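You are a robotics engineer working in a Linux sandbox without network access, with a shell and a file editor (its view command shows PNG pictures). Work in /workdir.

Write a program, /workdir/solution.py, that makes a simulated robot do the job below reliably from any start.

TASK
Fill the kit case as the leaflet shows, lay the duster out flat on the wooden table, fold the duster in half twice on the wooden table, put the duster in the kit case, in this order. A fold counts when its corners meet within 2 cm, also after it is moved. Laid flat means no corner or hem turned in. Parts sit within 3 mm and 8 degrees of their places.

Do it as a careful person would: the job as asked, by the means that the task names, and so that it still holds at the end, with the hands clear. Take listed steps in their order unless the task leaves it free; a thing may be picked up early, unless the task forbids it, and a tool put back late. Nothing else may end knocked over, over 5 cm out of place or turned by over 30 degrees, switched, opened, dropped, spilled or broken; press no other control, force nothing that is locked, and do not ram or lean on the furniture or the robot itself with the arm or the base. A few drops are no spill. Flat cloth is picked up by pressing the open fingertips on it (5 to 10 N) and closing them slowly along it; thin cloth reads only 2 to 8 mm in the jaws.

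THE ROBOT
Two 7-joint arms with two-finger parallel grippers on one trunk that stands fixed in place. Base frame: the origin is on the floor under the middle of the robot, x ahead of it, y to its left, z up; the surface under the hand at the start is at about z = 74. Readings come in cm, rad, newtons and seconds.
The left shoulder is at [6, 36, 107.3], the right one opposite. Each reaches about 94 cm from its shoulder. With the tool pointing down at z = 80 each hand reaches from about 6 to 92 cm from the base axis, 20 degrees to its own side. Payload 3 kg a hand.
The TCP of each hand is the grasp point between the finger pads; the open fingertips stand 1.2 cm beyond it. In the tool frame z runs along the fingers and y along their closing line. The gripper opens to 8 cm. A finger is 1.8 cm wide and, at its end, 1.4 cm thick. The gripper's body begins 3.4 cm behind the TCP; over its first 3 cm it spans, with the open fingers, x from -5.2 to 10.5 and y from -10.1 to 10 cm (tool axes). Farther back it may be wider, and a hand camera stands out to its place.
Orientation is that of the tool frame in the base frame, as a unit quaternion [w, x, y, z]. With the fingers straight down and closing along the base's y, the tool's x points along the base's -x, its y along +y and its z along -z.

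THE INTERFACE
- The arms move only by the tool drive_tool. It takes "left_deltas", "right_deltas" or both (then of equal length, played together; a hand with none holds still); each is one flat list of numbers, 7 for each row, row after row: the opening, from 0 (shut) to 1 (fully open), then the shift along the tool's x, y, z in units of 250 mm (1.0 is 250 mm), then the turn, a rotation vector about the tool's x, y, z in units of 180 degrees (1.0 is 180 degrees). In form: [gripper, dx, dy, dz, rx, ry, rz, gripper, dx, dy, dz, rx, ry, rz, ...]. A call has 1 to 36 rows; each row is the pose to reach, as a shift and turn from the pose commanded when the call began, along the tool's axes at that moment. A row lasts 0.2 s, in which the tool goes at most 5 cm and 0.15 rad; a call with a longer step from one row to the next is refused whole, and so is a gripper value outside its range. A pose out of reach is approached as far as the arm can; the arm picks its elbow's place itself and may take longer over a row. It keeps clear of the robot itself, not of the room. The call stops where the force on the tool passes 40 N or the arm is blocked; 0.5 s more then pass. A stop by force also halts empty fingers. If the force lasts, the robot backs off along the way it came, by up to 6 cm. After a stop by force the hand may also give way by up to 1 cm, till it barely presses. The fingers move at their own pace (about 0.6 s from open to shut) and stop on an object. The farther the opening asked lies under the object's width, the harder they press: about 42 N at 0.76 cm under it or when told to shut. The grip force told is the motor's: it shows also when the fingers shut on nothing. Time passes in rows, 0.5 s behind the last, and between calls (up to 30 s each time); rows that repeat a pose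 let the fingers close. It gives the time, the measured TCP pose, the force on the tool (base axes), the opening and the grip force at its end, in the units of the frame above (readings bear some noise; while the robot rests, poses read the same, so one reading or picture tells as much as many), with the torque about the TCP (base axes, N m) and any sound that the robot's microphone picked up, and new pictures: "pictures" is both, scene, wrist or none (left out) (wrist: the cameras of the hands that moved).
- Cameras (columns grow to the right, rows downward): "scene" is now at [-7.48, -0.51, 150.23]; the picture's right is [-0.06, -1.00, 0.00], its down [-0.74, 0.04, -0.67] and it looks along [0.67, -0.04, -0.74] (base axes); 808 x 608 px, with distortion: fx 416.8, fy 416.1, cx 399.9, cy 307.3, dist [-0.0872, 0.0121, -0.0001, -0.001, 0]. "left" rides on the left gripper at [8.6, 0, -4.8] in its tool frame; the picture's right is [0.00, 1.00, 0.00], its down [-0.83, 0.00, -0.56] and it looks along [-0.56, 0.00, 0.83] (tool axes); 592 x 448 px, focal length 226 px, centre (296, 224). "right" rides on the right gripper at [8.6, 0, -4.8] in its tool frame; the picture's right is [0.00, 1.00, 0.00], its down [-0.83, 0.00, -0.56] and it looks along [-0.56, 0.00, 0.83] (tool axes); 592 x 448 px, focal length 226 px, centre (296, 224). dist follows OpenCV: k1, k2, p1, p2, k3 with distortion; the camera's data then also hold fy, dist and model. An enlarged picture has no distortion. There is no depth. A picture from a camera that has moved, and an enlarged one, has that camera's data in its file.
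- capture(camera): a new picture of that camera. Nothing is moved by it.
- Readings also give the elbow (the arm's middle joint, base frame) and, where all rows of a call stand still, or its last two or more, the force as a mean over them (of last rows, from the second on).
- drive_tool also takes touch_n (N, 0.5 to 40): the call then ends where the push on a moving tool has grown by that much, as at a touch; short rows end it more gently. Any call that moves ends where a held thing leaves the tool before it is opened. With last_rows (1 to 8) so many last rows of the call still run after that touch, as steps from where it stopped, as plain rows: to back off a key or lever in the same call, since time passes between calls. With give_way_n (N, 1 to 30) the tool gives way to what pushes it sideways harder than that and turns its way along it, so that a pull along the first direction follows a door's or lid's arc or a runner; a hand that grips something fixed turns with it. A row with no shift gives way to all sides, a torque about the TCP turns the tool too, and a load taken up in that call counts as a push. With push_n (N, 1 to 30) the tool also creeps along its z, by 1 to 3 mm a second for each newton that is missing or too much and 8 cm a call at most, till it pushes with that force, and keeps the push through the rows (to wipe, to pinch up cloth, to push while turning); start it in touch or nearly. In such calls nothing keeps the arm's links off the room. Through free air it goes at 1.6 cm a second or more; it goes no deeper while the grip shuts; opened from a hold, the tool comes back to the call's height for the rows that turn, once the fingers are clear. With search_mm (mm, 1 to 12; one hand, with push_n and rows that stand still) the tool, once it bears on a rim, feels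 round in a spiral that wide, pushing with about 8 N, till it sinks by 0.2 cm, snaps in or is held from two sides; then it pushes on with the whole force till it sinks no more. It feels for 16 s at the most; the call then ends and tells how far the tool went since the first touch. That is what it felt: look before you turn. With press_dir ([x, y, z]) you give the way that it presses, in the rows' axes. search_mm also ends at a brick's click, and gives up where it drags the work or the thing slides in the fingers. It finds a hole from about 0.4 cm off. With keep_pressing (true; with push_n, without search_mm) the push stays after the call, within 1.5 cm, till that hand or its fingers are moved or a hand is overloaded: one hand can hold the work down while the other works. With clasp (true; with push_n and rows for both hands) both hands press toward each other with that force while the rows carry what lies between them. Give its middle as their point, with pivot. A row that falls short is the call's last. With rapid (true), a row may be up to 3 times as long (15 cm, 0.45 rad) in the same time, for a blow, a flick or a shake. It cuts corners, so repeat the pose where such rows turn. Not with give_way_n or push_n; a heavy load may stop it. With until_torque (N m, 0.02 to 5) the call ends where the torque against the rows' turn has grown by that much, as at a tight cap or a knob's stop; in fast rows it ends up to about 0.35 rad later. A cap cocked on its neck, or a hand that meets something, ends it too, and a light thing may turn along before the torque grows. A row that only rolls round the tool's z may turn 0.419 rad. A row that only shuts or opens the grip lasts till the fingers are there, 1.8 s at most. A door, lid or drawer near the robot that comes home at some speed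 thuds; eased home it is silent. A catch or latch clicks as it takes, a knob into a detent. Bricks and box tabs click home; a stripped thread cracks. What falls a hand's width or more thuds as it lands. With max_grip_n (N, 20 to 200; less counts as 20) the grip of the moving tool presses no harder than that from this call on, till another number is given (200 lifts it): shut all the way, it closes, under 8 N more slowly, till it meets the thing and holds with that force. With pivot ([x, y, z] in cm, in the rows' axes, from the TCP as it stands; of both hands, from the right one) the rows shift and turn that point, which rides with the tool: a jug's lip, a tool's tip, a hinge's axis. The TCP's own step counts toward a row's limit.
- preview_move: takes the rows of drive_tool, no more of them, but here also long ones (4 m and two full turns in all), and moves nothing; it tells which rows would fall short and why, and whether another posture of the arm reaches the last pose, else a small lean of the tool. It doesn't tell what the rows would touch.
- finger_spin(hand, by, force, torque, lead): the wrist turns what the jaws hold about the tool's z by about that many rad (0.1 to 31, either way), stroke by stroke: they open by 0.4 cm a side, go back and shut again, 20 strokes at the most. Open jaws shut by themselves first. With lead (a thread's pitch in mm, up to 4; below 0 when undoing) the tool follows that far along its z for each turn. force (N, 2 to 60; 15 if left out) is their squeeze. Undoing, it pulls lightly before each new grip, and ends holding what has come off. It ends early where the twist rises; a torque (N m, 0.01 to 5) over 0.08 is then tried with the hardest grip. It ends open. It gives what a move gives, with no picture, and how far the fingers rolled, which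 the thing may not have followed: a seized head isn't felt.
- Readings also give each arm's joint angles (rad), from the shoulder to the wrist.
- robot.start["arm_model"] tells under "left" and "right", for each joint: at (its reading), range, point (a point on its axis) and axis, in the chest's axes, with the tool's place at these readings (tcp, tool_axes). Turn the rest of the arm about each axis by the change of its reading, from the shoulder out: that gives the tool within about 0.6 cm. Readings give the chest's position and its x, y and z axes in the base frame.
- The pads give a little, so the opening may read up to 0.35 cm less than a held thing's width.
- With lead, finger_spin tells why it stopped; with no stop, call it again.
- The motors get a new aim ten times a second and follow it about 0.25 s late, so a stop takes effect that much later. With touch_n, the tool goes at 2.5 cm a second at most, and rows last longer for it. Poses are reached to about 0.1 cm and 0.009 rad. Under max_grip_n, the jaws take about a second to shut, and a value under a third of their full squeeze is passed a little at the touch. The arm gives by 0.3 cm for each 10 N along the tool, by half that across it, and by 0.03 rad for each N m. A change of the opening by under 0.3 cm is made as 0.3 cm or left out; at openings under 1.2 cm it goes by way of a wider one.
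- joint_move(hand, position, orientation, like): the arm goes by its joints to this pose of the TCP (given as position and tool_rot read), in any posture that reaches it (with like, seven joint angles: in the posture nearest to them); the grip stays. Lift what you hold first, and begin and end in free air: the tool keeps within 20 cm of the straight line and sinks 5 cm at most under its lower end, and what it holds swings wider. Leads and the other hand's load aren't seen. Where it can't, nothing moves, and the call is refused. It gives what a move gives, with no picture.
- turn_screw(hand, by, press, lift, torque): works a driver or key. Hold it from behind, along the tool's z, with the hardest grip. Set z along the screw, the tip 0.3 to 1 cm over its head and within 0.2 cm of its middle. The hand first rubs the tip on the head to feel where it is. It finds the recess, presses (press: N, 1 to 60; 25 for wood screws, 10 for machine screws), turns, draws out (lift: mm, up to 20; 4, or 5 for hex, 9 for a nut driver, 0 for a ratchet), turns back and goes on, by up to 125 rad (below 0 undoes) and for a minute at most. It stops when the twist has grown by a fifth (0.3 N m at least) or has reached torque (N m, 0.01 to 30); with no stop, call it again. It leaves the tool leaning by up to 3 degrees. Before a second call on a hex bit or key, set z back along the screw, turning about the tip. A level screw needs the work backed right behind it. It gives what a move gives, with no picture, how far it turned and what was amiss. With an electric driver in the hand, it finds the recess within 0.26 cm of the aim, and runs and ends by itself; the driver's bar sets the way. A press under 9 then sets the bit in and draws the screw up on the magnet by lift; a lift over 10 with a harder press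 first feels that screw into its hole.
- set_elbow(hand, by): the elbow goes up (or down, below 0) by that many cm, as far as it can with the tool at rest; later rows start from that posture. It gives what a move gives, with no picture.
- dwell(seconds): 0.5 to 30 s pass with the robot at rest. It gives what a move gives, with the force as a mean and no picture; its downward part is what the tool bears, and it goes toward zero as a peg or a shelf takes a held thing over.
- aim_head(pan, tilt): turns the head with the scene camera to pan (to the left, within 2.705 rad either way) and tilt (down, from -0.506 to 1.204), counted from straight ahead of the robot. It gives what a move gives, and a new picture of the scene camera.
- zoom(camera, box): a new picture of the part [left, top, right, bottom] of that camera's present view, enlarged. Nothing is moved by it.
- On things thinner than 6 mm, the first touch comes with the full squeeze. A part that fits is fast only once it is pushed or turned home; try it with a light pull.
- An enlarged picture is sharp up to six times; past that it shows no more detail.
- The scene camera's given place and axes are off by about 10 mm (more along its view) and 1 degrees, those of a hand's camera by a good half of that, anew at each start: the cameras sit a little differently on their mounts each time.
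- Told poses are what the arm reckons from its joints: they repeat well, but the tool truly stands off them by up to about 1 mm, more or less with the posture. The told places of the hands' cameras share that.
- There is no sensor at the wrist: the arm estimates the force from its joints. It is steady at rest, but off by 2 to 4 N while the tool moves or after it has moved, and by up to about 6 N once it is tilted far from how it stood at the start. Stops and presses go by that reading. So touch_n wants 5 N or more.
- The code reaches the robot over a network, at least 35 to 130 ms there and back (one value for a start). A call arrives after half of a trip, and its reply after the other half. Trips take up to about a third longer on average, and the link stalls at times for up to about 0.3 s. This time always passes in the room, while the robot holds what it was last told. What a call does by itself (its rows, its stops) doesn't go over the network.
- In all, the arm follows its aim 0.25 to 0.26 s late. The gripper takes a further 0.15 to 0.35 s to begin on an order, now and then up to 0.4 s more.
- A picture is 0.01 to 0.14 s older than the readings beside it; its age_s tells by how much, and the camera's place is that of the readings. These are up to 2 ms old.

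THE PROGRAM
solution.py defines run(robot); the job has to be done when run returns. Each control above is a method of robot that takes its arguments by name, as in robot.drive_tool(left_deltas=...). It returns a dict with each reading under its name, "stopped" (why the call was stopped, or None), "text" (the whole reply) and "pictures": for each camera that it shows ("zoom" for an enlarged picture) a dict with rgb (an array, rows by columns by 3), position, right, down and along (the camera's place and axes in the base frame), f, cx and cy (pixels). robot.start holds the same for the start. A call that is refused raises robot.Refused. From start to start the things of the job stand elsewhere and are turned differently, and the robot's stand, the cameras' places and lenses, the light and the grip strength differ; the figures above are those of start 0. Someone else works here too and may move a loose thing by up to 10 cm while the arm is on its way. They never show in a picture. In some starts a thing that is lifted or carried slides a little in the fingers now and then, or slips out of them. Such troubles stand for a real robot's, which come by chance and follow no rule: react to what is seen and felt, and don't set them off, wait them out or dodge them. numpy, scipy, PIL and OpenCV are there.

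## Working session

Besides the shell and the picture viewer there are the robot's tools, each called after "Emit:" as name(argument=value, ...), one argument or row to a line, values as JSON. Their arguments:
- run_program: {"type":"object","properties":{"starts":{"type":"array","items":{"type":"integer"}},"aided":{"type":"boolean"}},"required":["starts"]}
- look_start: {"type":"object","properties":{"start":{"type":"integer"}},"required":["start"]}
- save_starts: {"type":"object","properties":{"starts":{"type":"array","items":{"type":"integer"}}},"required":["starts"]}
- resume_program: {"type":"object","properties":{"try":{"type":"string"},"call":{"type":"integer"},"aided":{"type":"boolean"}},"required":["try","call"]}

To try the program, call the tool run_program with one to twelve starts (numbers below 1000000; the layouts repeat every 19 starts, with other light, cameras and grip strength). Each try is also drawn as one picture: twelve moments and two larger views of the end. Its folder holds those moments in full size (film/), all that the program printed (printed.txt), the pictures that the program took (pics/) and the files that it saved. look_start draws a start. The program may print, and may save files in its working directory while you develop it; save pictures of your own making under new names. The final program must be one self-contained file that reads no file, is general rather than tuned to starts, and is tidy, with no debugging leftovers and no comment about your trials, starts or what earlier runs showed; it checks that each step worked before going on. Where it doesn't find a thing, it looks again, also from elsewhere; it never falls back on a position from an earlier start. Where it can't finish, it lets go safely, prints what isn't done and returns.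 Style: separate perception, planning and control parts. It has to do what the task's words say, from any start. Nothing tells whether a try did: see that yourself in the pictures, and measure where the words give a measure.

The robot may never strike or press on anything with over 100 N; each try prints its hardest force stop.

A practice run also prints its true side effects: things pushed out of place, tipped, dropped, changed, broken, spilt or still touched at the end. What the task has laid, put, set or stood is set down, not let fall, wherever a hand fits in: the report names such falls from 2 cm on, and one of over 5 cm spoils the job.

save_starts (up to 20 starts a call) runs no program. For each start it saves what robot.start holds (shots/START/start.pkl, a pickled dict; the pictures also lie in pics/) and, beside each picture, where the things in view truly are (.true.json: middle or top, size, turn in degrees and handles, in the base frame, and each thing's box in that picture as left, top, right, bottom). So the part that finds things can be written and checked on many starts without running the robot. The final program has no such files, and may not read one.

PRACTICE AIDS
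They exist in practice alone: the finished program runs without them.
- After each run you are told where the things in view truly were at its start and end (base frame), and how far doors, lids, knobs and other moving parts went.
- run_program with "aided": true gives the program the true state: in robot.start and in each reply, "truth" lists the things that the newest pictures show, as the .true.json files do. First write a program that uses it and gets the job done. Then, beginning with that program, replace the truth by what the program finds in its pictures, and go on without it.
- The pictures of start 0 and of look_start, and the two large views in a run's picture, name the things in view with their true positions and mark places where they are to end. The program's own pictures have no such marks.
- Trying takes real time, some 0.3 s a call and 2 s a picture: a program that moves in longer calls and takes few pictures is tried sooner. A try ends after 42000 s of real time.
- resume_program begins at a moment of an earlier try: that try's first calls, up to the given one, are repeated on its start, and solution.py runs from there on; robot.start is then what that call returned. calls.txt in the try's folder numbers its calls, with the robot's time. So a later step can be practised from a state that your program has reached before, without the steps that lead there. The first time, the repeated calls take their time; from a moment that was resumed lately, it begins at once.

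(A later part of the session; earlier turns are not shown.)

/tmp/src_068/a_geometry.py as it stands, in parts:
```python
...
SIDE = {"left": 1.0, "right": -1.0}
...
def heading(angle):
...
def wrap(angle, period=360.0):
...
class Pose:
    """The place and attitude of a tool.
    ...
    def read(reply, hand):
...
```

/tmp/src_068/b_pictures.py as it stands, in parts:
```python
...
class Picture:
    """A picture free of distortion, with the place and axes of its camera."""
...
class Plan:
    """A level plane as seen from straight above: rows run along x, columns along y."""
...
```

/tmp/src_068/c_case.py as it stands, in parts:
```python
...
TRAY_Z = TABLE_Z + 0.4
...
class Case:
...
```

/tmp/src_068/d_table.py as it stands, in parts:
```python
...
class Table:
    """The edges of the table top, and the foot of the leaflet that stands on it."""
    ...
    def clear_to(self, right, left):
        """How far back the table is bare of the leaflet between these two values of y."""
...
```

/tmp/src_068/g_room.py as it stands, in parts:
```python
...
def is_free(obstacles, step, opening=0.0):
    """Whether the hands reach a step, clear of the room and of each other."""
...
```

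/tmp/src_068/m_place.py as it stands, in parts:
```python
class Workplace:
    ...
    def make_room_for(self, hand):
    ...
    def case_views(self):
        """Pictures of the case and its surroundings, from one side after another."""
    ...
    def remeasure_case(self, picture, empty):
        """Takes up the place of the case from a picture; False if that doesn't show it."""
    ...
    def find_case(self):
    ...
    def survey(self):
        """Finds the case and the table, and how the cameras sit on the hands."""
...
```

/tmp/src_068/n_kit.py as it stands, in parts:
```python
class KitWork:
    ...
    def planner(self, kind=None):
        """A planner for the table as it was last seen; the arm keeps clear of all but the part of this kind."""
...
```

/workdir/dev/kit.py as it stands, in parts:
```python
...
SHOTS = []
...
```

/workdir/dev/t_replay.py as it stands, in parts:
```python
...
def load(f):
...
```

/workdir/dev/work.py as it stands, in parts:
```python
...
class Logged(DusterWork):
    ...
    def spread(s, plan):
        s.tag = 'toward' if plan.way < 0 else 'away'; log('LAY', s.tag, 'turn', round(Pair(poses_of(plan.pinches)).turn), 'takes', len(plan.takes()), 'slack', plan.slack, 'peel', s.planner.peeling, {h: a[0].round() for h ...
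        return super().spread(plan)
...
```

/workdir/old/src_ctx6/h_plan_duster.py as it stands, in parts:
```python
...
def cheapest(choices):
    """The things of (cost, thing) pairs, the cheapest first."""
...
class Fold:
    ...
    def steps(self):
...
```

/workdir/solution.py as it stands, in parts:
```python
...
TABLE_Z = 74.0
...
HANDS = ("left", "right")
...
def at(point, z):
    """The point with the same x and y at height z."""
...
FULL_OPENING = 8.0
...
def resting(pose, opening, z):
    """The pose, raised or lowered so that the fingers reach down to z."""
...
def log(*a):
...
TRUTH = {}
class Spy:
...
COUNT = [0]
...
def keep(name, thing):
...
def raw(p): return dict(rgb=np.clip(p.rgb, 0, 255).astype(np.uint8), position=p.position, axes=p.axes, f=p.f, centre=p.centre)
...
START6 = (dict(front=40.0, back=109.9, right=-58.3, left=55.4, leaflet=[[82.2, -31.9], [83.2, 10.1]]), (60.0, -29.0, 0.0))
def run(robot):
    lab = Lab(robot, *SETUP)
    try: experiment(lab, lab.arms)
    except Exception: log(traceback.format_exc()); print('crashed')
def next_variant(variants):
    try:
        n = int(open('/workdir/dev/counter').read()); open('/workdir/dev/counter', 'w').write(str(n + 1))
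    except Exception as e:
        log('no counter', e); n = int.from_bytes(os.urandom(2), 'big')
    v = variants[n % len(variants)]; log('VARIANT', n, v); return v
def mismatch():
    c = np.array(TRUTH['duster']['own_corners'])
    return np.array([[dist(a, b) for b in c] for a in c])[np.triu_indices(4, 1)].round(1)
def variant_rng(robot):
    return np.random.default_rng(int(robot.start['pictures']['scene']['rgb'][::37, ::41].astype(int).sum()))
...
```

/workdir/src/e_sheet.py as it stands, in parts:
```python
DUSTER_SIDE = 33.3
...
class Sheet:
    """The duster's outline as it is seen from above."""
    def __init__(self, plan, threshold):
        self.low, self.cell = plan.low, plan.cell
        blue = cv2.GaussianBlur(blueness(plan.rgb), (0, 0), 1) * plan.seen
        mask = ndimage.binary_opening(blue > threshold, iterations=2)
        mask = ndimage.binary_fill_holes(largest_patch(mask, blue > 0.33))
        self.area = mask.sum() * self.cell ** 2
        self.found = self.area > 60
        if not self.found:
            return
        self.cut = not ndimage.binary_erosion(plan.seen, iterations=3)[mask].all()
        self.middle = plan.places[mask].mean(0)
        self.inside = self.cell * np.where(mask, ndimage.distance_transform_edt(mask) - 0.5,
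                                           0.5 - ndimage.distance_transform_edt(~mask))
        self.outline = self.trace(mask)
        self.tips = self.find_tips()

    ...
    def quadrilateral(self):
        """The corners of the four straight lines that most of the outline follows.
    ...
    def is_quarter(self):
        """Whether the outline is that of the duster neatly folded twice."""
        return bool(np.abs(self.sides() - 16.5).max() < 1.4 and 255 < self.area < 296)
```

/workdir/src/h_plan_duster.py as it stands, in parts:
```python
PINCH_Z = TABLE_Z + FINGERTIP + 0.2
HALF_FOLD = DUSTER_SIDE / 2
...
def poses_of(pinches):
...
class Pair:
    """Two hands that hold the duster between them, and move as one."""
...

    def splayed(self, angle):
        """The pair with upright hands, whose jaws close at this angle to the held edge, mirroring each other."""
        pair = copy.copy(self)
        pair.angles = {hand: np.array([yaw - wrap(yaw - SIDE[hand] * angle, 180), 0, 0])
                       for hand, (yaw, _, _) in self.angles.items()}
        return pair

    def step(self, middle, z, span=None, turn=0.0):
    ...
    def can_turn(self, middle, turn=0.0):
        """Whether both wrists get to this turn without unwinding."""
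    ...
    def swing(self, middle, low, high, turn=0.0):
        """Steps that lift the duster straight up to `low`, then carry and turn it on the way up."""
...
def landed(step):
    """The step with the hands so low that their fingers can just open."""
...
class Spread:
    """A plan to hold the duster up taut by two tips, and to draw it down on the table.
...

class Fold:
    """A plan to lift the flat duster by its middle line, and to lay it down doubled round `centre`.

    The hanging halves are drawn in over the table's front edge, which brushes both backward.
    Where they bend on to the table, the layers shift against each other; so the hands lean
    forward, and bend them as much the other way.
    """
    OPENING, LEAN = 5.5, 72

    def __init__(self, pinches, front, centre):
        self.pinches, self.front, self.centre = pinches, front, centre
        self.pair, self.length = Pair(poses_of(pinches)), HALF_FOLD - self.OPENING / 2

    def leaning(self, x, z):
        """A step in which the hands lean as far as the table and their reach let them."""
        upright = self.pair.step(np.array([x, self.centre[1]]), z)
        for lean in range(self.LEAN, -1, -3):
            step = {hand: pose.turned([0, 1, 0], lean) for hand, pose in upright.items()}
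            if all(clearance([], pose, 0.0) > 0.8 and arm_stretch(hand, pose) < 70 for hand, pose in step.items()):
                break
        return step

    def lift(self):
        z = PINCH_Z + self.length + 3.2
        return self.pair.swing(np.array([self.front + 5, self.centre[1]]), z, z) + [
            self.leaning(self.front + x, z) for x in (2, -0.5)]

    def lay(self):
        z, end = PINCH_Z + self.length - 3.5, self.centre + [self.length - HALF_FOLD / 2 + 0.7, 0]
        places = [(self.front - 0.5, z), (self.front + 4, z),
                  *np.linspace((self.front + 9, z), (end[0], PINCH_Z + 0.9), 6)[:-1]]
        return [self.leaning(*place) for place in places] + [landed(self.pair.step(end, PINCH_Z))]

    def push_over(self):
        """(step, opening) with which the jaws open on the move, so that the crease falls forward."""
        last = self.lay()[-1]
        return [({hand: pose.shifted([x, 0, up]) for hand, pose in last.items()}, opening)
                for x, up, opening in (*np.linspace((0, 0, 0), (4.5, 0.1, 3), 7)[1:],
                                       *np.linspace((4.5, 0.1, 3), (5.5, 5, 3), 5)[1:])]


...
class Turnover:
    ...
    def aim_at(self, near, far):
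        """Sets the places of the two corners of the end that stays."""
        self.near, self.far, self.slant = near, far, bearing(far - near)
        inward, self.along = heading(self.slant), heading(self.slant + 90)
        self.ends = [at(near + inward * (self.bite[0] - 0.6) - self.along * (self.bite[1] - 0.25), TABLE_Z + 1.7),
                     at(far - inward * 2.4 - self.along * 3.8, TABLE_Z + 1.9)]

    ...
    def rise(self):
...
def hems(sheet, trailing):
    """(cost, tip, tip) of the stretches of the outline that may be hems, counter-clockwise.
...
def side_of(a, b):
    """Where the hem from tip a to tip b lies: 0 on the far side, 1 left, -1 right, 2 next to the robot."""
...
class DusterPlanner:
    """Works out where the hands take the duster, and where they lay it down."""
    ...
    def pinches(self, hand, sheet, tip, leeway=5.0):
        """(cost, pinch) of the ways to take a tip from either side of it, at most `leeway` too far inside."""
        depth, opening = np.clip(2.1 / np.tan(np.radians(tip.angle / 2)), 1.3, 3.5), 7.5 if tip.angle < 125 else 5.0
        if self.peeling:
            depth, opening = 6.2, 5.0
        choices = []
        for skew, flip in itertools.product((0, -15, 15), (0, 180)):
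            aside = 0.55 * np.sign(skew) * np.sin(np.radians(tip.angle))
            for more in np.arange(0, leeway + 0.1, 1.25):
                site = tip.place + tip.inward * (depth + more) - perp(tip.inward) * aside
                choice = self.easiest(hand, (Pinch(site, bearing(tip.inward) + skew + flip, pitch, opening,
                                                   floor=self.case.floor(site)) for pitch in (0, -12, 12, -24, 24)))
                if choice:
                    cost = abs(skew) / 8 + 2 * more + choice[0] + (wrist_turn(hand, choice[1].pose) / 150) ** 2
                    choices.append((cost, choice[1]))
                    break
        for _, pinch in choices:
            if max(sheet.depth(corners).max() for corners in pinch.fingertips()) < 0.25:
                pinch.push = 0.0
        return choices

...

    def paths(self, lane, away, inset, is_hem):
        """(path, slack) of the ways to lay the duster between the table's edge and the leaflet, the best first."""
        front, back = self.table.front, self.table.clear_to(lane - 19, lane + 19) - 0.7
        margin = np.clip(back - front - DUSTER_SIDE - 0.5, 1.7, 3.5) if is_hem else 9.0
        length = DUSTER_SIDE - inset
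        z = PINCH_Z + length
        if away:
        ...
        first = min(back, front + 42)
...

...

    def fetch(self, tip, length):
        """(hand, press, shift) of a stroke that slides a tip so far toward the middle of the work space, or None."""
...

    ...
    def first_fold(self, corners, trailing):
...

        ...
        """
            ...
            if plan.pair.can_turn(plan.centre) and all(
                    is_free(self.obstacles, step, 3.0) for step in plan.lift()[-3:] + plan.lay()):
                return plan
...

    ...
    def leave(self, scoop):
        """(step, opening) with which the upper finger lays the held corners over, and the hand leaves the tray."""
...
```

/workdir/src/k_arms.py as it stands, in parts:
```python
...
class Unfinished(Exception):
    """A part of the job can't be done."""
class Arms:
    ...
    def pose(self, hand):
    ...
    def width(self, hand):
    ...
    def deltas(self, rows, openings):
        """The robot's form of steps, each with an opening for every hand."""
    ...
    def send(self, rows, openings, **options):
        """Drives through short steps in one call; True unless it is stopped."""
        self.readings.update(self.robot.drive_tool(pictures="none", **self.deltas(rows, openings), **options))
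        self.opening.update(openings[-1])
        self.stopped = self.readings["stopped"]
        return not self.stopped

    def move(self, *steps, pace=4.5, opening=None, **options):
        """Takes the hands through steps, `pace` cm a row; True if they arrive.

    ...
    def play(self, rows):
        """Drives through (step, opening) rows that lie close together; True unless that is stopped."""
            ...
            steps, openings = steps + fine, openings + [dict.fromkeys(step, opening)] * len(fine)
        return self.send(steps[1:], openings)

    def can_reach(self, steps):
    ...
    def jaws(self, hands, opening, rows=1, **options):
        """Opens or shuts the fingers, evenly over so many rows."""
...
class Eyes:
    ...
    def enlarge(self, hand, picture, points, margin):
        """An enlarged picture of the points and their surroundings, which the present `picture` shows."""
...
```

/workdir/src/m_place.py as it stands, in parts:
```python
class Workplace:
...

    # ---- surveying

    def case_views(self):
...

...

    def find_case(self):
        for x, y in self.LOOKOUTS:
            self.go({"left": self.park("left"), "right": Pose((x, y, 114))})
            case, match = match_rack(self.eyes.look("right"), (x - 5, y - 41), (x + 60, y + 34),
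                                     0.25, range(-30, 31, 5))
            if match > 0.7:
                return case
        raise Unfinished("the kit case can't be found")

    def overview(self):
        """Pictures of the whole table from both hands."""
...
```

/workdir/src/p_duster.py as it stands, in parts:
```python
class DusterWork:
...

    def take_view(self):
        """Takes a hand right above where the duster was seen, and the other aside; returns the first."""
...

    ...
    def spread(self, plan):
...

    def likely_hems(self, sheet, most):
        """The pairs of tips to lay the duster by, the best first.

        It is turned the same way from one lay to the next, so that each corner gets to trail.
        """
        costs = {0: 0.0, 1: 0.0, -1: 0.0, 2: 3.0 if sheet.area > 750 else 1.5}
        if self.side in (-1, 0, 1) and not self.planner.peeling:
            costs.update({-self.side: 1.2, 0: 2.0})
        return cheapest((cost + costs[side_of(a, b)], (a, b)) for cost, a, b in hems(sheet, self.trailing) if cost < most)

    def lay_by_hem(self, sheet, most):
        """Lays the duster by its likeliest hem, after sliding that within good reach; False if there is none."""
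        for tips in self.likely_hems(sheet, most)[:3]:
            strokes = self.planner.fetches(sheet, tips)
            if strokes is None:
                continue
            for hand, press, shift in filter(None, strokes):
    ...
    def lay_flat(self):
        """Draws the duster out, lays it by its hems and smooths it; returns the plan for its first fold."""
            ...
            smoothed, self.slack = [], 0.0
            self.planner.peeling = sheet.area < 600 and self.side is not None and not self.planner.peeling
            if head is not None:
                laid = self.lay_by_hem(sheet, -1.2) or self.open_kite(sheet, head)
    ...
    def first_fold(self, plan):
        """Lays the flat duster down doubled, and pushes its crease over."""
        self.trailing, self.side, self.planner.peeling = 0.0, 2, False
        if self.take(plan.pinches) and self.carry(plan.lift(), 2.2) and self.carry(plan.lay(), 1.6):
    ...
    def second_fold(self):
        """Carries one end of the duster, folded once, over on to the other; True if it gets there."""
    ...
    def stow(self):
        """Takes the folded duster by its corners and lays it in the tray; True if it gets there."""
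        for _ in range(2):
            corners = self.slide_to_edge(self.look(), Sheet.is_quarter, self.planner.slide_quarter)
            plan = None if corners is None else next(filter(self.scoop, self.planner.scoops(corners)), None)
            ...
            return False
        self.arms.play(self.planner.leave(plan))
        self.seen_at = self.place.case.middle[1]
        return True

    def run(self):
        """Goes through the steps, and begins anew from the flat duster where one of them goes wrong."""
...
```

```bash
cd /workdir; f=runs/066_start5/solution.py; a=$(grep -n "^def hems" $f | cut -d: -f1); b=$(grep -n "def stroke(self, hand" $f | cut -d: -f1); [ -z "$b" ] && b=$(grep -n "def smoothing" $f | cut -d: -f1); sed -n "${a},${b}p" $f; a=$(grep -n "def drag_out(self" $f | cut -d: -f1); b=$(grep -n "# ---- folding" $f | cut -d: -f1); sed -n "${a},${b}p" $f
```

```text
def hems(sheet):
    """(cost, tip, tip) of the stretches of the outline that may be hems, counter-clockwise."""
    ends = [sheet.tip_at(tip.index + way * int(run / OUTLINE_STEP - 3))
            for tip in sheet.tips if tip.crisp for way, run in zip((-1, 1), tip.runs)]
    ends = [end for end in ends if dist(end.place, sheet.tip_near(end.place).place) > 4]
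    found = []
    for a, b in itertools.permutations(sheet.tips + ends, 2):
        length, count = dist(a.place, b.place), (b.index - a.index) % len(sheet.outline)
        crisp = a.crisp + b.crisp
        if (DUSTER_SIDE - (14 if crisp else 7) < length < DUSTER_SIDE + 2.5
                and count * OUTLINE_STEP < 1.4 * length):
            blunt = sum(np.clip(tip.angle - 95, 0, 45) + max(75 - tip.angle, 0) / 2 for tip in (a, b))
            found.append((abs(length - DUSTER_SIDE) * (0.5 if crisp else 1) + blunt / 12 - 6 * crisp
                          + sheet.bulge(sheet.stretch(a.index, count)), a, b))
    return found


def likely_corners(sheet):
    """The tips: first those that stand out like the duster's own corners and lie near the robot."""
    return cheapest((max(tip.angle, 90) - 40 * tip.crisp - 4 * np.clip(min(tip.runs), 10, 20)
                     - 2 * dist(tip.place, sheet.middle) + tip.place[0], tip) for tip in sheet.tips)


def kite_flank(sheet, head):
    """The point on the side of the trailing end, after the duster was dragged by `head`."""
    spokes = sheet.outline - head.place
    reach = np.linalg.norm(spokes, axis=1)
    aside = np.abs(spokes @ perp(unit(spokes[reach.argmax()])))
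    return sheet.tip_at(int(np.where(reach > min(DUSTER_SIDE, reach.max() - 3), aside, -1).argmax()))


class DusterPlanner:
    """Works out where the hands take the duster, and where they lay it down."""

    def __init__(self, table, case):
        self.table, self.case = table, case
        self.obstacles = fixtures(table) + case_solids(case) + [
            Solid.box(case.place([ROW_X, 0], TABLE_Z), [3.0, 10.0, 10.0], about(UP, case.yaw))]
        self.case_side = case.place([CASE_HALF, CASE_HALF * [-1, 1]])[:, 1].max()
        self.lane = max(self.case_side + 20, 0.0)
        self.peeling = False         # whether only the top one of the duster's layers is to be taken
        self.refused = []            # (hand, pose) of pinches that the arms couldn't get to

    def allows(self, pinches):
        """Whether the hands fit at these pinches, with their fingertips on the table."""
        step = poses_of(pinches)
        if any(hand in step and dist(step[hand].position, pose.position) < 2
               and dist(step[hand].axes, pose.axes) < 0.15 for hand, pose in self.refused):
            return False
        return (all(self.table.holds(pinch.fingertips(), -0.3).all()
                    and is_free(self.obstacles, {hand: pinch.pose}, pinch.opening)
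                    for hand, pinch in pinches.items())
                and (len(step) < 2 or min(arms_gap({hand: pose.raised_to(z) for hand, pose in step.items()})
                                          for z in (PINCH_Z, 90)) > 0.6))

    def easiest(self, hand, pinches, shift=np.zeros(3)):
        """(cost, pinch) of the pinch that suits the arm best among those that fit, also when shifted; or None."""
        rated = sorted(((abs(pinch.pose.angles[1]) / 12 + strain(hand, pinch.pose), pinch) for pinch in pinches),
                       key=lambda choice: choice[0])
        return next(((cost, pinch) for cost, pinch in rated if self.allows({hand: pinch})
                     and (not shift.any() or self.allows({hand: pinch.shifted(shift)}))), None)

    def pinches(self, hand, sheet, tip):
        """(cost, pinch) of the ways to take a tip: best from either side of it, else along one of its edges."""
        half, pointed = np.radians(tip.angle / 2), tip.angle < 125
        depth = np.clip(2.1 / np.tan(half), 1.3, 3.5)
        ways = [(abs(skew) / 8, skew, depth, 0.55 * np.sign(skew) * np.sin(2 * half), 7.5 if pointed else 5.0)
                for skew in (0, -15, 15)]
        if pointed:
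            along = 2.0 + 1.4 / np.tan(2 * half)
            ways += [(5.0, side * (90 - tip.angle / 2), along * np.cos(half) + 1.4 * np.sin(half),
                      side * (along * np.sin(half) - 1.4 * np.cos(half)), 5.0) for side in (-1, 1)]
        if self.peeling or (sheet.area < 620 and abs(tip.angle - 90) < 18 and min(tip.runs) > 24):
            ways = [(abs(skew) / 15, skew, 4.0, 0.0, 4.5) for skew in (0, -20, 20)]
        choices = []
        for (cost, skew, inside, aside, opening), flip in itertools.product(ways, (0, 180)):
            for more in (0, 1, 2, 3.5, 5):
                site = tip.place + tip.inward * (inside + more) - perp(tip.inward) * aside
                choice = self.easiest(hand, (Pinch(site, bearing(tip.inward) + skew + flip, pitch, opening,
                                                   floor=self.case.floor(site)) for pitch in (0, -12, 12, -24, 24)))
                if choice:
                    choices.append((cost + more + choice[0] + (wrist_turn(hand, choice[1].pose) / 150) ** 2, choice[1]))
                    break
        for _, pinch in choices:
            if max(sheet.depth(corners).max() for corners in pinch.fingertips()) < 0.25:
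                pinch.push = 0.0
        return choices

    def drag(self, hand):
        """Steps that hang the duster from one hand and draw it out along the table, to the left."""
        x, y = max(self.table.front + 16, 46), np.clip(self.case_side + 10, -16, self.table.left - 52)
        places = ((x, y, 123), (x, y + 3, 118), (x, y + 24, 94), (x, y + 45, PINCH_Z + 1))
        if hand == "right":
            places = ((x - 4, self.lane - 5, 116), (x, self.lane, 100), (x, self.lane + 12, PINCH_Z + 2))
        return [{hand: leaned_into_reach(hand, Pose(place, WRIST_MIDDLE[hand]))} for place in places]

    def spread(self, sheet, a, b, is_hem):
        """The best plan to spread the duster from two tips, or None.

        A hem is laid with the same face up if that can be done, since turning it over twists its corners.
        """
        rated = []
        for behind, tips in ((False, (a, b)), (True, (b, a))):
            turn = wrap(bearing(tips[0].place - tips[1].place) - 90)
            choices = (self.pinches(hand, sheet, tip) if abs(turn) < 115 else [] for hand, tip in zip(HANDS, tips))
            for (first, left), (second, right) in itertools.product(*choices):
                askew = sum(abs(wrap(pinch.pose.yaw - turn)) for pinch in (left, right))
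                rated.append((first + second + (turn / 70) ** 2 + askew / 120 + 3 * (behind and is_hem),
                              ({"left": left, "right": right}, behind and is_hem)))
        middle, across = (self.table.front + 14, self.lane + 4), perp(unit(b.place - a.place))
        options = list(itertools.islice(
            ((pinches, away) for pinches, away in cheapest(rated)
             if Pair(poses_of(pinches)).can_turn(middle) and self.allows(pinches)), 10))
        plans = (self.fit_spread(pinches, away, abs((Pair(poses_of(pinches)).middle - a.place) @ across), is_hem)
                 for pinches, away in options + [(pinches, False) for pinches, away in options[:3] if away])
        return next(filter(None, plans), None)

    def fit_spread(self, pinches, away, inset, is_hem):
        """The plan that lays the duster between the table's edge and the leaflet, or None."""
        pair, front, inset = Pair(poses_of(pinches)), self.table.front, np.clip(inset, 1.2, 3.0)
        for ease, lane in itertools.product(((0, 0), (0.5, 0), (1, 0), (1, 12), (1, 22)),
                                            self.lane + np.array([0, 4, 8])):
            back = self.table.clear_to(lane - 19, lane + 19) - 0.7
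            margin = np.clip(back - front - DUSTER_SIDE - 0.5, 1.7, 3.5) if is_hem else 9.0
            first, last = min(back, front + 42), front + margin + inset
            if away:
                first, last = front - 4, front + margin + DUSTER_SIDE - inset
            plan = Spread(pinches, pair.eased(*ease), lane, first, last, DUSTER_SIDE - inset)
            steps = plan.lay(DUSTER_SIDE - 2.5)
            if all(plan.pair.can_turn(np.array([x, lane])) and is_free(self.obstacles, step, 7.0)
                   for x, step in ((last, steps[-1]), (first, steps[0]))) and all(
                       is_free(self.obstacles, step) for step in plan.lift()[1::2]):
                return plan
        return None

    def stroke(self, hand, site, shift):
    def drag_out(self, sheet, tips):
        """Hangs the duster from the first tip in reach and draws it along the table.

        Returns where that tip ends, if the duster was drawn out in full.
        """
        for hand, tip in itertools.product(HANDS, tips):
            pinches = cheapest(self.planner.pinches(hand, sheet, tip))
            if pinches:
                break
        else:
            raise Unfinished("the duster lies out of reach")
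        steps = self.planner.drag(hand)
        up = leaned_into_reach(hand, pinches[0].pose.raised_to(92 if hand == "left" else 112))
        if not (self.take({hand: pinches[0]}) and self.carry([{hand: up}], 3.5) and self.carry(steps[:1], 3.5)
                and self.carry(steps[1:], 2.5)):
            return None
        head = self.arms.pose(hand).position[:2]
        self.release([hand], 4.0)
        self.seen_at, self.trailing = head[1] - 18, 0.0
        return head if hand == "left" else None

    def shake(self, swing=5.0):
        """Shakes the hanging duster out."""
        now = self.arms.poses()
        rows = [{hand: pose.shifted([swing * way, 0, 0]) for hand, pose in now.items()}
                for way in (1, -1, 1, -1, 1, -1, 0, 0, 0, 0, 0, 0)]
        self.arms.send(rows, [self.arms.opening] * len(rows), rapid=True)

    def spread(self, plan):
        arms = self.arms
        if self.take(plan.pinches) and self.carry(plan.lift(), 3.5):
            arms.move(plan.stretched(), pace=0.3, touch_n=6)
            self.shake()
            if self.carry(plan.lay(Pair(arms.poses()).span - 0.9), 2.0):
                self.release(HANDS)
                self.seen_at, self.trailing = plan.lane, -plan.way

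    def hem_plans(self, sheet, most):
        """Plans to lay the duster by a hem; the one that trailed when it was last laid lies best."""
        rated = [(cost + (0.5 - self.trailing) * ((a.place + b.place) / 2 - sheet.middle)[0] / 8, (a, b))
                 for cost, a, b in hems(sheet) if cost < most]
        return filter(None, (self.planner.spread(sheet, a, b, True) for a, b in cheapest(rated)[:4]))

    def stroke(self, presses, shifts):
        """Presses fingertips on the cloth, and slides them with it."""
        if len(presses) == 1:
            self.place.make_room_for(*presses)
        openings = {hand: press.opening for hand, press in presses.items()}
        if self.place.approach({hand: pose.shifted(UP * 0.9) for hand, pose in poses_of(presses).items()}, openings, 81):
            now, longest = self.arms.poses(presses), max(map(np.linalg.norm, shifts.values()))
            shares = np.r_[np.zeros(5), np.linspace(0, 1, min(3 + int(longest / 0.7), 30)), 1]
            self.press([{hand: pose.shifted(shifts[hand] * share) for hand, pose in now.items()} for share in shares],
                       [openings] * len(shares), presses["left"].push)
            self.arms.rise(presses, 81, pace=2.0)

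    def smooth(self, sheet):
        """Draws the corners of a nearly flat duster out, two at a time."""
        for presses, shifts in self.planner.smoothing(sheet):
            self.stroke(presses, shifts)
        self.trailing = 0.0

    def unfold(self, sheet):
        """Takes the duster by the top layer of its near corners, to undo folds that went wrong."""
        self.planner.peeling, self.trailing = True, -1.0
        plan = next(self.hem_plans(sheet, 3), None) if sheet.area > 450 else None
        head = self.spread(plan) if plan else self.drag_out(sheet, [sheet.tip_near(sheet.quadrilateral()[2])])
        self.planner.peeling = False
        return head

    def lay_flat(self, head=None):
        """Draws the duster out, lays it by its hems and smooths it; returns the plan for its first fold."""
        best, idle, near, smoothed = 0.0, 0, 0, [0.0]
        for _ in range(30):
            sheet = self.look()
            near += sheet.area > 1030
            if sheet.area > 1060 and sheet.shortfall() < min(0.7 + 0.07 * near, 1.2):
                plan = self.planner.first_fold(sheet.quadrilateral(), self.trailing)
                if plan:
                    return plan
            if (sheet.area > max(970, min(smoothed[-1] + 15, 1060)) and sheet.bluntness() < 2.2
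                    and len(smoothed) < 3):
                self.smooth(sheet)
                smoothed.append(sheet.area)
                continue
            best, idle = (sheet.area, 0) if sheet.area > min(best + 50, 950) else (best, idle + 1)
            tips, plans = likely_corners(sheet), self.hem_plans(sheet, 9 if head is None else -4)
            if head is not None and tips:
                tip = sheet.tip_near(head)
                tips.sort(key=lambda other: -dist(other.place, tip.place))
                plans = itertools.chain(plans, [self.planner.spread(sheet, tip, kite_flank(sheet, tip), False)])
            elif idle > 1:
                plans = itertools.islice(plans, 1, max(4 - idle, 1))
            plan, head, smoothed = next(plans, None), None, [0.0]
            if plan:
                self.spread(plan)
            else:
                head = self.drag_out(sheet, tips[:4] + [sheet.tip_at(sheet.outline[:, 0].argmin())])
                best, idle = 0.0, 0
        raise Unfinished("the duster won't lie flat")

    # ---- folding
```

```bash
cd /workdir; cat dev/seq.py; for r in 066 068; do python3 dev/seq.py $r | cut -c1-330; done
```

```text
import glob,re,sys
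for d in sorted(glob.glob(f'runs/{sys.argv[1]}_*'),key=lambda d:int(d.split('start')[1].split('_')[0])):
    out=[]
    for l in open(d+'/log.txt'):
        m=re.match(r'LOOK (\d+) (\S+) t (\S+) .* area (\d+) short (\S+)',l)
        if m: out.append({'toward':'t','away':'a','smooth':'s','fetch':'f','drag':'D','fold1':'F','fold2':'G','stow':'S'}.get(m[2],'')+m[4]+(f'/{m[5]}' if int(m[4])>1055 else '')+(f'@{float(m[3]):.0f}' if m[2]=='fold1' else ''))
        elif l.startswith('LAY'): w=l.split(); out.append('['+w[3]+('*' if w[5]=='2' else '')+('p' if w[9]=='True' else '')+(f'~{w[7]}' if w[7]!='0' else '')+']')
        elif l.startswith('CARRYFAIL'): out.append('CF')
        elif l.startswith('NOPINCH'): out.append('NP')
        elif l.startswith('LEAN'): out.append('L'+l.split()[1])
        elif l.startswith('PINCH fold2'): out.append('('+','.join(re.findall(r"': ([\d.]+)",l))+')')
        elif l.startswith('SCOOP'): out.append('sc'+l.split()[2])
        elif l.startswith('CLOSE'): out.append('{'+l.split()[1][:2]+' %.1f}'%max(map(float,re.search(r'\[([^\]]*)\]',l)[1].split())))
        elif l.startswith('Traceback'): out.append('CRASH')
    print(d.split('start')[1]+':',' '.join(out).replace('] ',']'))
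1: 212 D349 t673 a917 t948 a980 s1047 s1051 t982 s1032 s1048 t981 s1032 s1047 t986 s1039 s1046 t987 s1031 s1048 t992 s1035 s1054
2: 223 D261 t365 a450 a537 t803 a211 D289 t423 D328 t375 t881 a1031 s1097/0.3 F545@671 L0 (0.48,0.37) G317
3: 222 D478 t568 a951 a924 t1010 s1092/0.7 F560@329 L45 (0.4,0.34) G281 D412 t440 t474 t462 a857 t962 t942 NP a942 a993
4: 243 D481 t411 a702 t1003 s1062/1.0 s1083/0.5 F561@288 L45 (0.41,0.35) G287 D304 t341 t334 D284 t370 a553 t630 t683 t687 a654
5: 201 D488 t478 a1065/1.0 s1106/0.3 F558@238 L0 (0.36,0.34) G296 D399 t669 a1055 s1095/0.4 F558@483 L0 (0.4,0.29) G279 S242 S242 D368 t436 t480 t462 a684
6: 236 D435 t510 a675 t945 a955 t942 a1062/1.1 s1109/0.2 F556@430 L0 (0.38,0.35) G282 S276 S275 D346 t375 a515 a512 t699
8: 244 D404 t435 a759 t747 a888 a844 t921 a1016 s1078/1.2 s1094/1.2 t977 s1072/1.5 s1092/1.5 t910 t829 a901 D366
11: 242 D429 t397 t494 a951 t1056/1.2 s1106/0.2 F561@353 L0 (0.53,0.38) G279 S284 S284
12: 228 D409 t393 t483 t690 a792 t721 a1035 s1099/0.4 F555@432 L0 (0.44,0.48) G289 D372 t508 a1000 s1092/0.3 F583@683
13: 217 D455 t519 a850 t863 a1030 s1103/0.4 F554@333 L0 (0.43,0.4) G291 D271 t369 a485 t977 s1060/1.8 s1070/1.4 a1001 s1077/0.8 F552@751 L45 (0.43,0.4) G274 S266 S276
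15: 235 D346 t361 t409 a887 a1025 s1100/0.5 F552@346 L45 (1.19,0.35) G338 D457 t437 t454 D398 t480 D379 t289 CF a140
17: 222 D397 t313 t492 a846 a1062/1.4 s1105/1.2 s1107/1.2 a989 s1089/1.0 F555@446 L45 (0.39,0.34) G308 D358 t372 t374 D305 t505 t683
0: 218 D412 [11]t442 [-14~4]a432 [1p~4]a372 D425 [-20]t479 [46~4]a460 [-11p~4]a373 [-93*~4]a413 D349 [5]t375 D450 [-7]t788 [76*~4]a636 [41~4]a633 [103*~4]a716 D352 [22]t570 [85*~4]a592 [93*p~4]a505 f476 [-75*~4]
1: 213 D342 [-32]t453 [14~4]a1064/1.0 s1103/0.4 F556@241 (0.33,0.44) G297 {ta 3.5} 296 D269 [-11]t271 D346 [14]t329 [34~4]a429 [-35p]t509 f512 [50]a504 [-1p]a437 f362 f361 D439 [8]t413 [-23~4]a746 [99*]CF a361 D316 [12]t312 D374 [-28]
2: 223 D345 [-43]t552 [24~4]a1006 s1041 s1042 f1025 [-101*~2]a1003 s1020 s1051 [-81*~4]a1001 s1089/0.5 F562@399 (0.41,0.34) G312 {ta 4.7} 312 D316 [17]t416 [17~4]a466 [-3p~2]a424 [-48]t526 D444 [-11]t409 [-25~4]a788 f788 [91*~2]a955 s1071/0.9 s1099/0.6 F555@1021 (0.41,0.44) G303 {ta 3.2}
3: 222 D490 [10]t382 [7~6]a659 [-100*~6]a509 [-8p]t743 f669 [103*~2]a851 f821 [85*~6]a434 [35p]a493 f485 [48]t730 D573 [17]t325 [-34~6]a504 [5p~4]a781 [-70*~6]CF a178 D443 [2]t408 [-43*~6]a604 f514 [-42]t897 [-93*~6]a810 [-81*~6]CF
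4: 243 D402 [-2]t367 [-28~6]a441 [5p~6]a434 D538 [-14]t548 [93*~4]a842 s928 s928 f908 [-98*~4]a992 s1055 s1067/0.8 [-83*~6]a947 s1027 s1038 f1002 [-87*~6]a902 s1005 s1021 f963 [-89*~6]a943 s1029 f993 [-83*~6]a733 D423 [-5]t376 D289 [-2]
5: 202 D400 [28]t419 [24~2]a538 [114*p]a453 f443 [40]t676 [77*~2]a996 s1058/1.1 s1078/1.1 [90*~2]a1066/1.1 s1104/0.3 F559@536 (0.4,0.36) G290 {ta 3.9} 290 D409 [-5]t466 [-40~6]a743 [97*]a471 D329 [24]t610 [-24~6]a851 s1044 s1063/0.7 F507@1029 (0.38,0.55) G274 {ta 3.2}
6: 237 D499 [14]t518 [55]CF a211 D398 [-18]t390 [-27]a550 [3p]a782 f738 [-87*]a644 [64]a477 [-6p]a430 D510 [-4]t789 [69]a1022 s1092/0.3 F553@660 (0.45,0.35) G278 {ta 2.8} 278 D397 [-13]t499 [80*]a573 [-117*p]a936 s989 s995 [-92*]
7: 251 D398 [-10]t555 [-52~4]CF a293 D323 [5]t619 [-36~4]a604 [60~4]a598 [-37p~4]a675 f557 f559 [19p~4]a475 [16]t732 [58~4]a888 f873 [-95*~4]CF a280 D436 [12]t555 [-32~4]a1009 s1071/0.7 F546@882 (0.4,0.42) G286 {ta 4.9}
8: 245 D356 [9]t654 [2~2]a1038 s1054 s1081/1.2 [99*~2]a1068/1.1 s1107/0.5 F555@323 (0.48,0.32) G320 {ta 6.3} 321 D359 [22]t758 [29~2]a1007 s1096/0.3 F548@637 (0.45,0.38) G287 {ta 3.4} 288 D420 [-2]t762 f724 [-117*~2]a571 [-44p~2]a629 f612 [109*~2]
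9: 224 D447 [14]t440 f421 [13]t566 [-24p~4]a912 s1003 s994 [-98*~4]a1064/0.9 s1104/0.8 s1108/0.9 f986 [103*~4]a1003 f992 [87*~4]a934 s1077/1.0 s1096/0.4 F558@614 (0.36,0.31) G293 {ta 3.6} 293 D374 [21]t514 [110*~4]a942 s960 s970 f960 [90*~4]a609 [-82*~4]
12: 228 D361 [0]t560 [58*~4]a750 f719 [-93*~4]a974 s1015 s1058/1.1 [-91*~4]a1010 s1047 s1059/1.3 f1047 [-98*~4]a1004 s1065/1.6 s1102/0.2 F549@548 (0.39,0.46) G314 {ta 5.6} 314 D279 [32]t282 D304 [-18]CF t397 D354 [1]t410 [-35~4]a395 f365 [-35p]t595 [-93*~4]
15: 235 D441 [22]t453 D456 [-9]t688 [55~4]a695 [105*~4]a419 [-93*p~4]a356 D370 [-5]t378 [11]t414 [-28p~4]CF a352 D303 [-7]t470 [47*~6]a888 s1051 s1074/0.5 F553@802 (0.54,0.35) G308 {ta 4.0}
```

```bash
cd /workdir; python3 - <<'E'
p='src/h_plan_duster.py'; s=open(p).read()
# --- fold without lean
a=s.index('class Fold:'); b=s.index('    def push_over(self):')
s=s[:a]+'''class Fold:
    """A plan to lift the flat duster by its middle line, and to lay it down doubled round `centre`.

    The hanging halves are drawn in over the table's front edge, which brushes both backward.
    """
    OPENING = 5.5

    def __init__(self, pinches, front, centre):
        self.pinches, self.front, self.centre = pinches, front, centre
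        self.pair, self.length = Pair(poses_of(pinches)), HALF_FOLD - self.OPENING / 2

    def step(self, x, z):
        return self.pair.step(np.array([x, self.centre[1]]), z)

    def lift(self):
        z = PINCH_Z + self.length + 3.2
        return self.pair.swing(np.array([self.front + 5, self.centre[1]]), z, z) + [self.step(self.front - 2, z)]

    def lay(self):
        z, end = PINCH_Z + self.length - 3.5, self.centre[0] + self.length - HALF_FOLD / 2 + 0.7
        places = [(self.front - 2, z), *np.linspace((self.front + 9, z), (end, PINCH_Z + 0.9), 6)[:-1]]
        return [self.step(*place) for place in places] + [landed(self.step(end, PINCH_Z))]

'''+s[b:]
s=s.replace("for step in plan.lift()[-3:] + plan.lay()):","for step in plan.lift()[-2:] + plan.lay()):")
# --- no peeling
s=s.replace("        self.peeling = False         # whether only the top one of the duster's layers is to be taken\n","")
s=s.replace('''        if self.peeling:
            depth, opening = 6.2, 5.0
''','')
# --- splay and lean before slack
s=s.replace('''    def splayed(self, angle):
        """The pair with upright hands, whose jaws close at this angle to the held edge, mirroring each other."""
        pair = copy.copy(self)
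        pair.angles = {hand: np.array([yaw - wrap(yaw - SIDE[hand] * angle, 180), 0, 0])
                       for hand, (yaw, _, _) in self.angles.items()}
        return pair
''','''    def splayed(self, angle, lean):
        """The pair whose jaws close at this angle to the held edge, mirroring each other, and lean toward the robot."""
        pair = copy.copy(self)
        yaws = {hand: yaw - wrap(yaw - SIDE[hand] * angle, 180) for hand, (yaw, _, _) in self.angles.items()}
        pair.angles = {hand: np.array([yaw, *-lean * heading(yaw)]) for hand, yaw in yaws.items()}
        return pair
''')
a=s.index('    def paths(self, lane'); b=s.index('    def fetch(self, tip')
s=s[:a]+'''    def path(self, lane, away, inset, is_hem, slack):
        """The (x, z) through which the hands lay the duster between the table's edge and the leaflet."""
        front, back = self.table.front, self.table.clear_to(lane - 19, lane + 19) - 0.7
        margin = np.clip(back - front - DUSTER_SIDE - 0.5, 1.7, 3.5) if is_hem else 9.0
        length = DUSTER_SIDE - inset
        z, first = PINCH_Z + length, min(back, front + 42)
        if away:
            return [(front - 3, z + 3), (front - 3, z - 7), (front + margin + 7.5, z - 7),
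                    (front + margin + length - slack, PINCH_Z)]
        return [(first, z + 4), (first - 0.5, z), (first - 4, z - 1.5), (front + margin + inset, PINCH_Z)]

    def fit_spread(self, pinches, held, away, inset, is_hem):
        """The plan that takes the duster from these pinches clear of the room, or None."""
        for slack, (splay, lean), lane in itertools.product(
                (0, 2, 4) if away else (0,), ((45, 0), (25, 0), (25, 12), (0, 0), (0, 12), (0, 22), (60, 0)),
                self.lane + np.array([0, 5])):
            path = self.path(lane, away, inset, is_hem, slack)
            pair = Pair(poses_of(pinches)).splayed(splay if away else -splay, lean)
            if all(pair.can_turn(np.array([x, lane])) for x, _ in path):
                plan = Spread(pinches, held, pair, lane, path, slack)
                *steps, last = plan.lay(DUSTER_SIDE - 2.5)
                if is_free(self.obstacles, last, 7.0) and all(
                        is_free(self.obstacles, step) for step in steps[:2] + plan.lift()[1::2]):
                    return plan
        return None

'''+s[b:]
open(p,'w').write(s)
p='src/p_duster.py'; s=open(p).read()
a=s.index('    def likely_hems('); b=s.index('    def lay_by_hem(')
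s=s[:a]+'''    def likely_hems(self, sheet, most):
        """The pairs of tips to lay the duster by, the best first.

        While it lies doubled, its near and far side take turns. Once it is nearly open,
        it is turned the same way from one lay to the next, so that each corner gets to trail.
        """
        if sheet.area < 900:
            costs = {0: 0.0, 2: 0.3, 1: 1.8, -1: 1.8}
            costs[0 if self.trailing < 0 else 2] += 0.7 * abs(self.trailing)
        else:
            costs = {0: 0.0, 2: 3.0, 1: 0.5, -1: 0.5}
            if self.side in (-1, 0, 1):
                costs.update({-self.side: 1.5, 0: 2.5})
        return cheapest((cost + costs[side_of(a, b)], (a, b)) for cost, a, b in hems(sheet, self.trailing) if cost < most)

'''+s[b:]
s=s.replace("            self.planner.peeling = sheet.area < 600 and self.side is not None and not self.planner.peeling\n","")
s=s.replace("self.trailing, self.side, self.planner.peeling = 0.0, 2, False","self.trailing, self.side = 0.0, 2")
open(p,'w').write(s)
p='src/e_sheet.py'; s=open(p).read()
s=s.replace("        self.cut = not ndimage.binary_erosion(plan.seen, iterations=3)[mask].all()\n","")
open(p,'w').write(s)
p='dev/work.py'; s=open(p).read()
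s=s.replace("'peel', s.planner.peeling, {h: a[0].round()","'peel', False, {h: a.round().tolist()")
open(p,'w').write(s)
E
cat > dev/t_away.py <<'E'
import glob, pickle, time
for f in sorted(glob.glob('/workdir/src/*.py')): exec(open(f).read())
np.set_printoptions(precision=1, suppress=True, linewidth=200)
def pic_of(p): return Picture(np.float32(p['rgb']), p['position'], p['axes'], p['f'], p['centre'])
print(Pose((0,0,0), 40, *-12*heading(40)).axes[:,2].round(2), Pose((0,0,0), 140, *-12*heading(140)).axes[:,2].round(2))
for d in sorted(glob.glob('runs/068_*')):
    out = []
    for f in sorted(glob.glob(d + '/look*.pkl')):
        D = pickle.load(open(f, 'rb'))
        if D['tag'] not in ('toward', 'away', 'smooth'): continue
        T = Table.__new__(Table); vars(T).update(D['table']); P = DusterPlanner(T, Case(*D['case']))
        sheet = Sheet(Plan(pic_of(D['picture']), (T.front - 5, T.right), (T.back, T.left), 74.2, .125), 0.2)
        if sheet.area < 700 or len(out) > 5: continue
        for side in (0, 1):
            H = cheapest((c, (a, b)) for c, a, b in hems(sheet, 0) if abs(side_of(a, b)) == side)
            if not H: continue
            t0 = time.time(); plan = P.spread(sheet, *H[0], True, 0.0)
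            out.append(f"{side}:" + (f"~{plan.slack} {abs(wrap(plan.pair.angles['left'][0], 180)):.0f}/{np.hypot(*plan.pair.angles['left'][1:]):.0f}" if plan else 'no') + f" {time.time() - t0:.1f}s")
    print(d[9:], ' | '.join(out))
E
python3 dev/t_away.py
```

```text
[ 0.2 -0.  -1. ] [ 0.2  0.  -1. ]
start0 0:no 0.0s | 1:~0 45/0 0.1s | 0:~0 45/0 0.1s | 1:no 0.0s
start1 0:~0 45/0 0.0s | 1:no 0.0s | 0:~0 45/0 0.0s | 1:no 0.0s | 0:~0 0/0 0.1s | 1:~0 45/0 0.1s
start12 0:~0 25/0 0.1s | 1:no 0.0s | 0:~4 45/0 0.3s | 1:no 0.0s | 0:~0 25/12 0.1s | 1:~0 25/12 0.1s
start15 0:~0 0/0 0.1s | 1:no 0.0s | 0:no 0.0s | 1:no 0.0s | 0:~0 0/0 0.1s | 1:no 0.0s
start2 0:~2 25/12 0.2s | 1:~0 25/0 0.1s | 0:~4 45/0 0.3s | 1:no 0.0s | 0:~4 45/0 0.3s | 1:no 0.0s
start3 0:~4 60/0 0.3s | 1:no 0.2s | 0:~2 45/0 0.1s | 1:~4 60/0 0.3s | 0:~4 60/0 0.3s | 1:no 0.1s
start4 0:~0 25/12 0.1s | 1:no 0.0s | 0:~0 25/12 0.1s | 1:no 0.0s | 0:~4 25/12 0.3s | 1:no 0.0s
start5 0:~0 45/0 0.1s | 1:~0 45/0 0.1s | 0:~0 45/0 0.1s | 1:~0 45/0 0.1s | 0:~0 45/0 0.1s | 1:~0 45/0 0.1s
start6 0:~0 45/0 0.1s | 1:no 0.0s | 0:~0 45/0 0.1s | 1:~0 45/0 0.0s | 0:~0 45/0 0.1s | 1:~0 45/0 0.1s
start7 0:~0 45/0 0.1s | 1:~0 45/0 0.0s | 0:~0 45/0 0.0s | 1:no 0.0s | 0:~0 45/0 0.1s | 1:no 0.0s
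start8 0:~2 45/0 0.2s | 1:~2 45/0 0.2s | 0:~2 45/0 0.2s | 1:~2 45/0 0.2s | 0:~2 45/0 0.2s | 1:~2 45/0 0.2s
start9 0:~0 45/0 0.1s | 1:no 0.2s | 0:~0 45/0 0.0s | 1:no 0.1s | 0:~0 45/0 0.0s | 1:~0 45/0 0.1s
```

```bash
cd /workdir; python3 - <<'E'
p='src/k_arms.py'; s=open(p).read()
s=s.replace('''        self.readings.update(self.robot.drive_tool(pictures="none", **self.deltas(rows, openings), **options))
        self.opening.update(openings[-1])
''','''        try:
            self.readings.update(self.robot.drive_tool(pictures="none", **self.deltas(rows, openings), **options))
        except self.robot.Refused as refusal:
            self.stopped = f"refused: {refusal}"
            return False
        self.opening.update(openings[-1])
''')
s=s.replace('''        return self.send(steps[1:], openings)
''','''        return all(self.send(steps[1:][first:first + self.ROWS], openings[first:first + self.ROWS])
                   for first in range(0, len(openings), self.ROWS))
''')
open(p,'w').write(s)
p='src/m_place.py'; s=open(p).read()
s=s.replace('''    # ---- surveying
''','''    def stand_clear(self):
        """Sets down by touch what a hand may still hold, and takes both hands up."""
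        arms = self.arms
        for hand in HANDS:
            if arms.opening[hand] == 0 and arms.width(hand) > 0.08:
                arms.move({hand: resting(arms.pose(hand), FULL_OPENING, TABLE_Z + 0.5)}, pace=0.5, touch_n=6)
                arms.jaws([hand], min(arms.width(hand) + 2.5, FULL_OPENING))
        arms.rise(HANDS, 96, pace=2.0)

    # ---- surveying
''')
open(p,'w').write(s)
p='src/p_duster.py'; s=open(p).read()
s=s.replace('''    def take_view(self):''','''    def find_case(self):
        """Measures the case anew, since it may have been moved; False if it can't be seen."""
        place = self.place
        place.make_room_for("right")
        found = any(place.remeasure_case(picture, []) for picture in place.case_views())
        self.planner = DusterPlanner(self.table, place.case)
        self.arms.obstacles = self.planner.obstacles
        return found

    def take_view(self):''')
a=s.index('    def run(self):')
s=s[:a]+'''    def is_stowed(self):
        self.find_case()
        self.seen_at = self.place.case.middle[1]
        return self.planner.is_stowed(self.look(TRAY_Z + 0.4))

    def run(self):
        """Goes through the steps, and begins anew from the flat duster where one of them goes wrong."""
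        for _ in range(12):
            self.find_case()
            self.first_fold(self.lay_flat())
            if self.second_fold() and self.stow() and self.is_stowed():
                return
        raise Unfinished("the duster won't stay folded")
'''
s=s.replace('''        self.arms.play(self.planner.leave(plan))
        self.seen_at = self.place.case.middle[1]
        return True''','''        return self.arms.play(self.planner.leave(plan))''')
s=s.replace('''        """Takes the folded duster by its corners and lays it in the tray; True if it gets there."""
''','''        """Takes the folded duster by its corners and lays it in the tray; True if it gets there."""
        self.find_case()
''')
open(p,'w').write(s)
p='src/h_plan_duster.py'; s=open(p).read()
s=s.replace("(self.bite[0] - 0.6)","(self.bite[0] - 0.35)")
open(p,'w').write(s)
p='src/e_sheet.py'; s=open(p).read()
s=s.replace("max() < 1.4 and 255 < self.area < 296","max() < 1.8 and 255 < self.area < 302")
open(p,'w').write(s)
open('src/z_run.py','w').write('''

def run(robot):
    place = Workplace(robot)
    jobs = {"filling the kit case": KitWork, "folding the duster and putting it in the case": DusterWork}
    try:
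        place.survey()
        for name, work in list(jobs.items()):
            work(place).run()
            del jobs[name]
    except (Unfinished, robot.Refused) as trouble:
        print(f"Not done: {', '.join(jobs)} ({trouble}).")
    place.stand_clear()
''')
E
cat > dev/full.py <<'E'
LIMIT = 1100
class Trial(Logged):
    def look(s, z=TABLE_Z + 0.2):
        if s.arms.readings['time'] > LIMIT and not s.tag.startswith(('fold', 'stow')): raise Unfinished('time')
        sheet = super().look(z)
        if s.tag.startswith(('fold', 'stow')) and sheet.area < 600:
            hand = 'left' if s.seen_at > s.planner.case_side else 'right'; q = sheet.quadrilateral()
            keep(f'corner{COUNT[0]:02d}', dict(pictures=[raw(s.eyes.enlarge(hand, s.pictures[0], at(q[k], z)[None], 5.0)) for k in ((2, 3) if sheet.area > 400 else (2,))], q=q, z=z, truth=TRUTH.get('duster'), order=s.order, tag=s.tag))
        return sheet
    def is_stowed(s):
        s.tag = 'stowed'; ok = super().is_stowed(); log('STOWED', ok, s.arms.readings['time']); return ok and not AGAIN
AGAIN = False
real_run = run
KitWork, DusterWork, Workplace = LoggedKit, Trial, LoggedPlace
def run(robot):
    robot = Spy(robot)
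    try: real_run(robot); log('END', robot.time)
    except Exception: log(traceback.format_exc()); print('crashed')
    if SHOTS and any(l.startswith(('TAKE False', 'INSERT False', 'ASIDE', 'PLAN None')) for l in open('log.txt')): keep('shots', dict(shots=SHOTS))
E
cat > dev/seq.py <<'E'
import glob,re,sys
for d in sorted(glob.glob(f'runs/{sys.argv[1]}_*'),key=lambda d:int(d.split('start')[1].split('_')[0])):
    out=[]; folded=False
    for l in open(d+'/log.txt'):
        m=re.match(r'LOOK (\d+) (\S+) t (\S+) .* area (\d+) short (\S+)',l); w=l.split()
        if m: out.append({'toward':'t','away':'a','smooth':'s','fetch':'f','drag':'D','fold1':'F','fold2':'F','stow':'G','stowed':'T'}.get(m[2],'')+m[4]+(f'/{m[5]}' if int(m[4])>1055 else '')+(f'@{float(m[3]):.0f}' if m[2] in ('x','unfold') else ''))
        elif l.startswith('LAY') and '-v' in sys.argv: out.append('['+w[3]+('*' if w[5]=='2' else '')+(f'~{w[7]}' if w[7]!='0' else '')+']')
        elif l.startswith('INSERT'): out.append('i' if w[1]=='True' else 'INSFAIL')
        elif l.startswith('TAKE False'): out.append('TAKEFAIL')
        elif l.startswith('ASIDE'): out.append('ASIDE')
        elif l.startswith('CARRYFAIL'): out.append('CF')
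        elif l.startswith('NOPINCH'): out.append('NP')
        elif l.startswith('REL look'):
            v=float(re.search(r'max (\S+)',l)[1])
            if v>20: r=eval(re.search(r'(\[\[.*\]\])',l)[1]); v=max(sum(a*a for a in r[0])**.5, sum((a-b)**2 for a,b in zip(r[1],r[2]))**.5)
            out[-1]+='{%.1f}'%v
        elif l.startswith('SCOOP'): out.append('sc'+w[4] if w[2]=='True' else 'NOSCOOP')
        elif l.startswith('AIM False'): out.append('NOAIM')
        elif l.startswith('STOWED'): out.append(w[1].upper()+'@%.0f'%float(w[2]))
        elif l.startswith('Traceback'): out.append('CRASH')
        elif 'REFUSED' in l: out.append('REF')
    print(d.split('start')[1]+':',' '.join(out).replace('] ',']').replace('i i','ii').replace('i i','ii'))
E
dev/build.sh dev/work.py dev/kit.py dev/full.py; grep -n "^def run" solution.py; sed -n '/^def match_outline/,/^def /p' src/c_case.py
```

```text
2764 solution.py
2581:def run(robot):
2760:def run(robot):
def match_outline(picture, case):
    """The case near the given one whose grey outline best stands out from the wood, and the match."""
    plan = Plan(picture, case.middle - 32, case.middle + 32, RIM_Z, 0.2)
    grey = np.where(plan.seen, np.clip(blueness(plan.rgb), -0.25, -0.05), -0.15)
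    return match_model(plan, grey, lambda local: np.all(np.abs(local) < CASE_HALF, axis=-1),
                       -CASE_HALF - 1.5, CASE_HALF + 1.5, case.yaw + np.arange(-30, 31, 2))


def edge_misfit(picture, points, traced):
```

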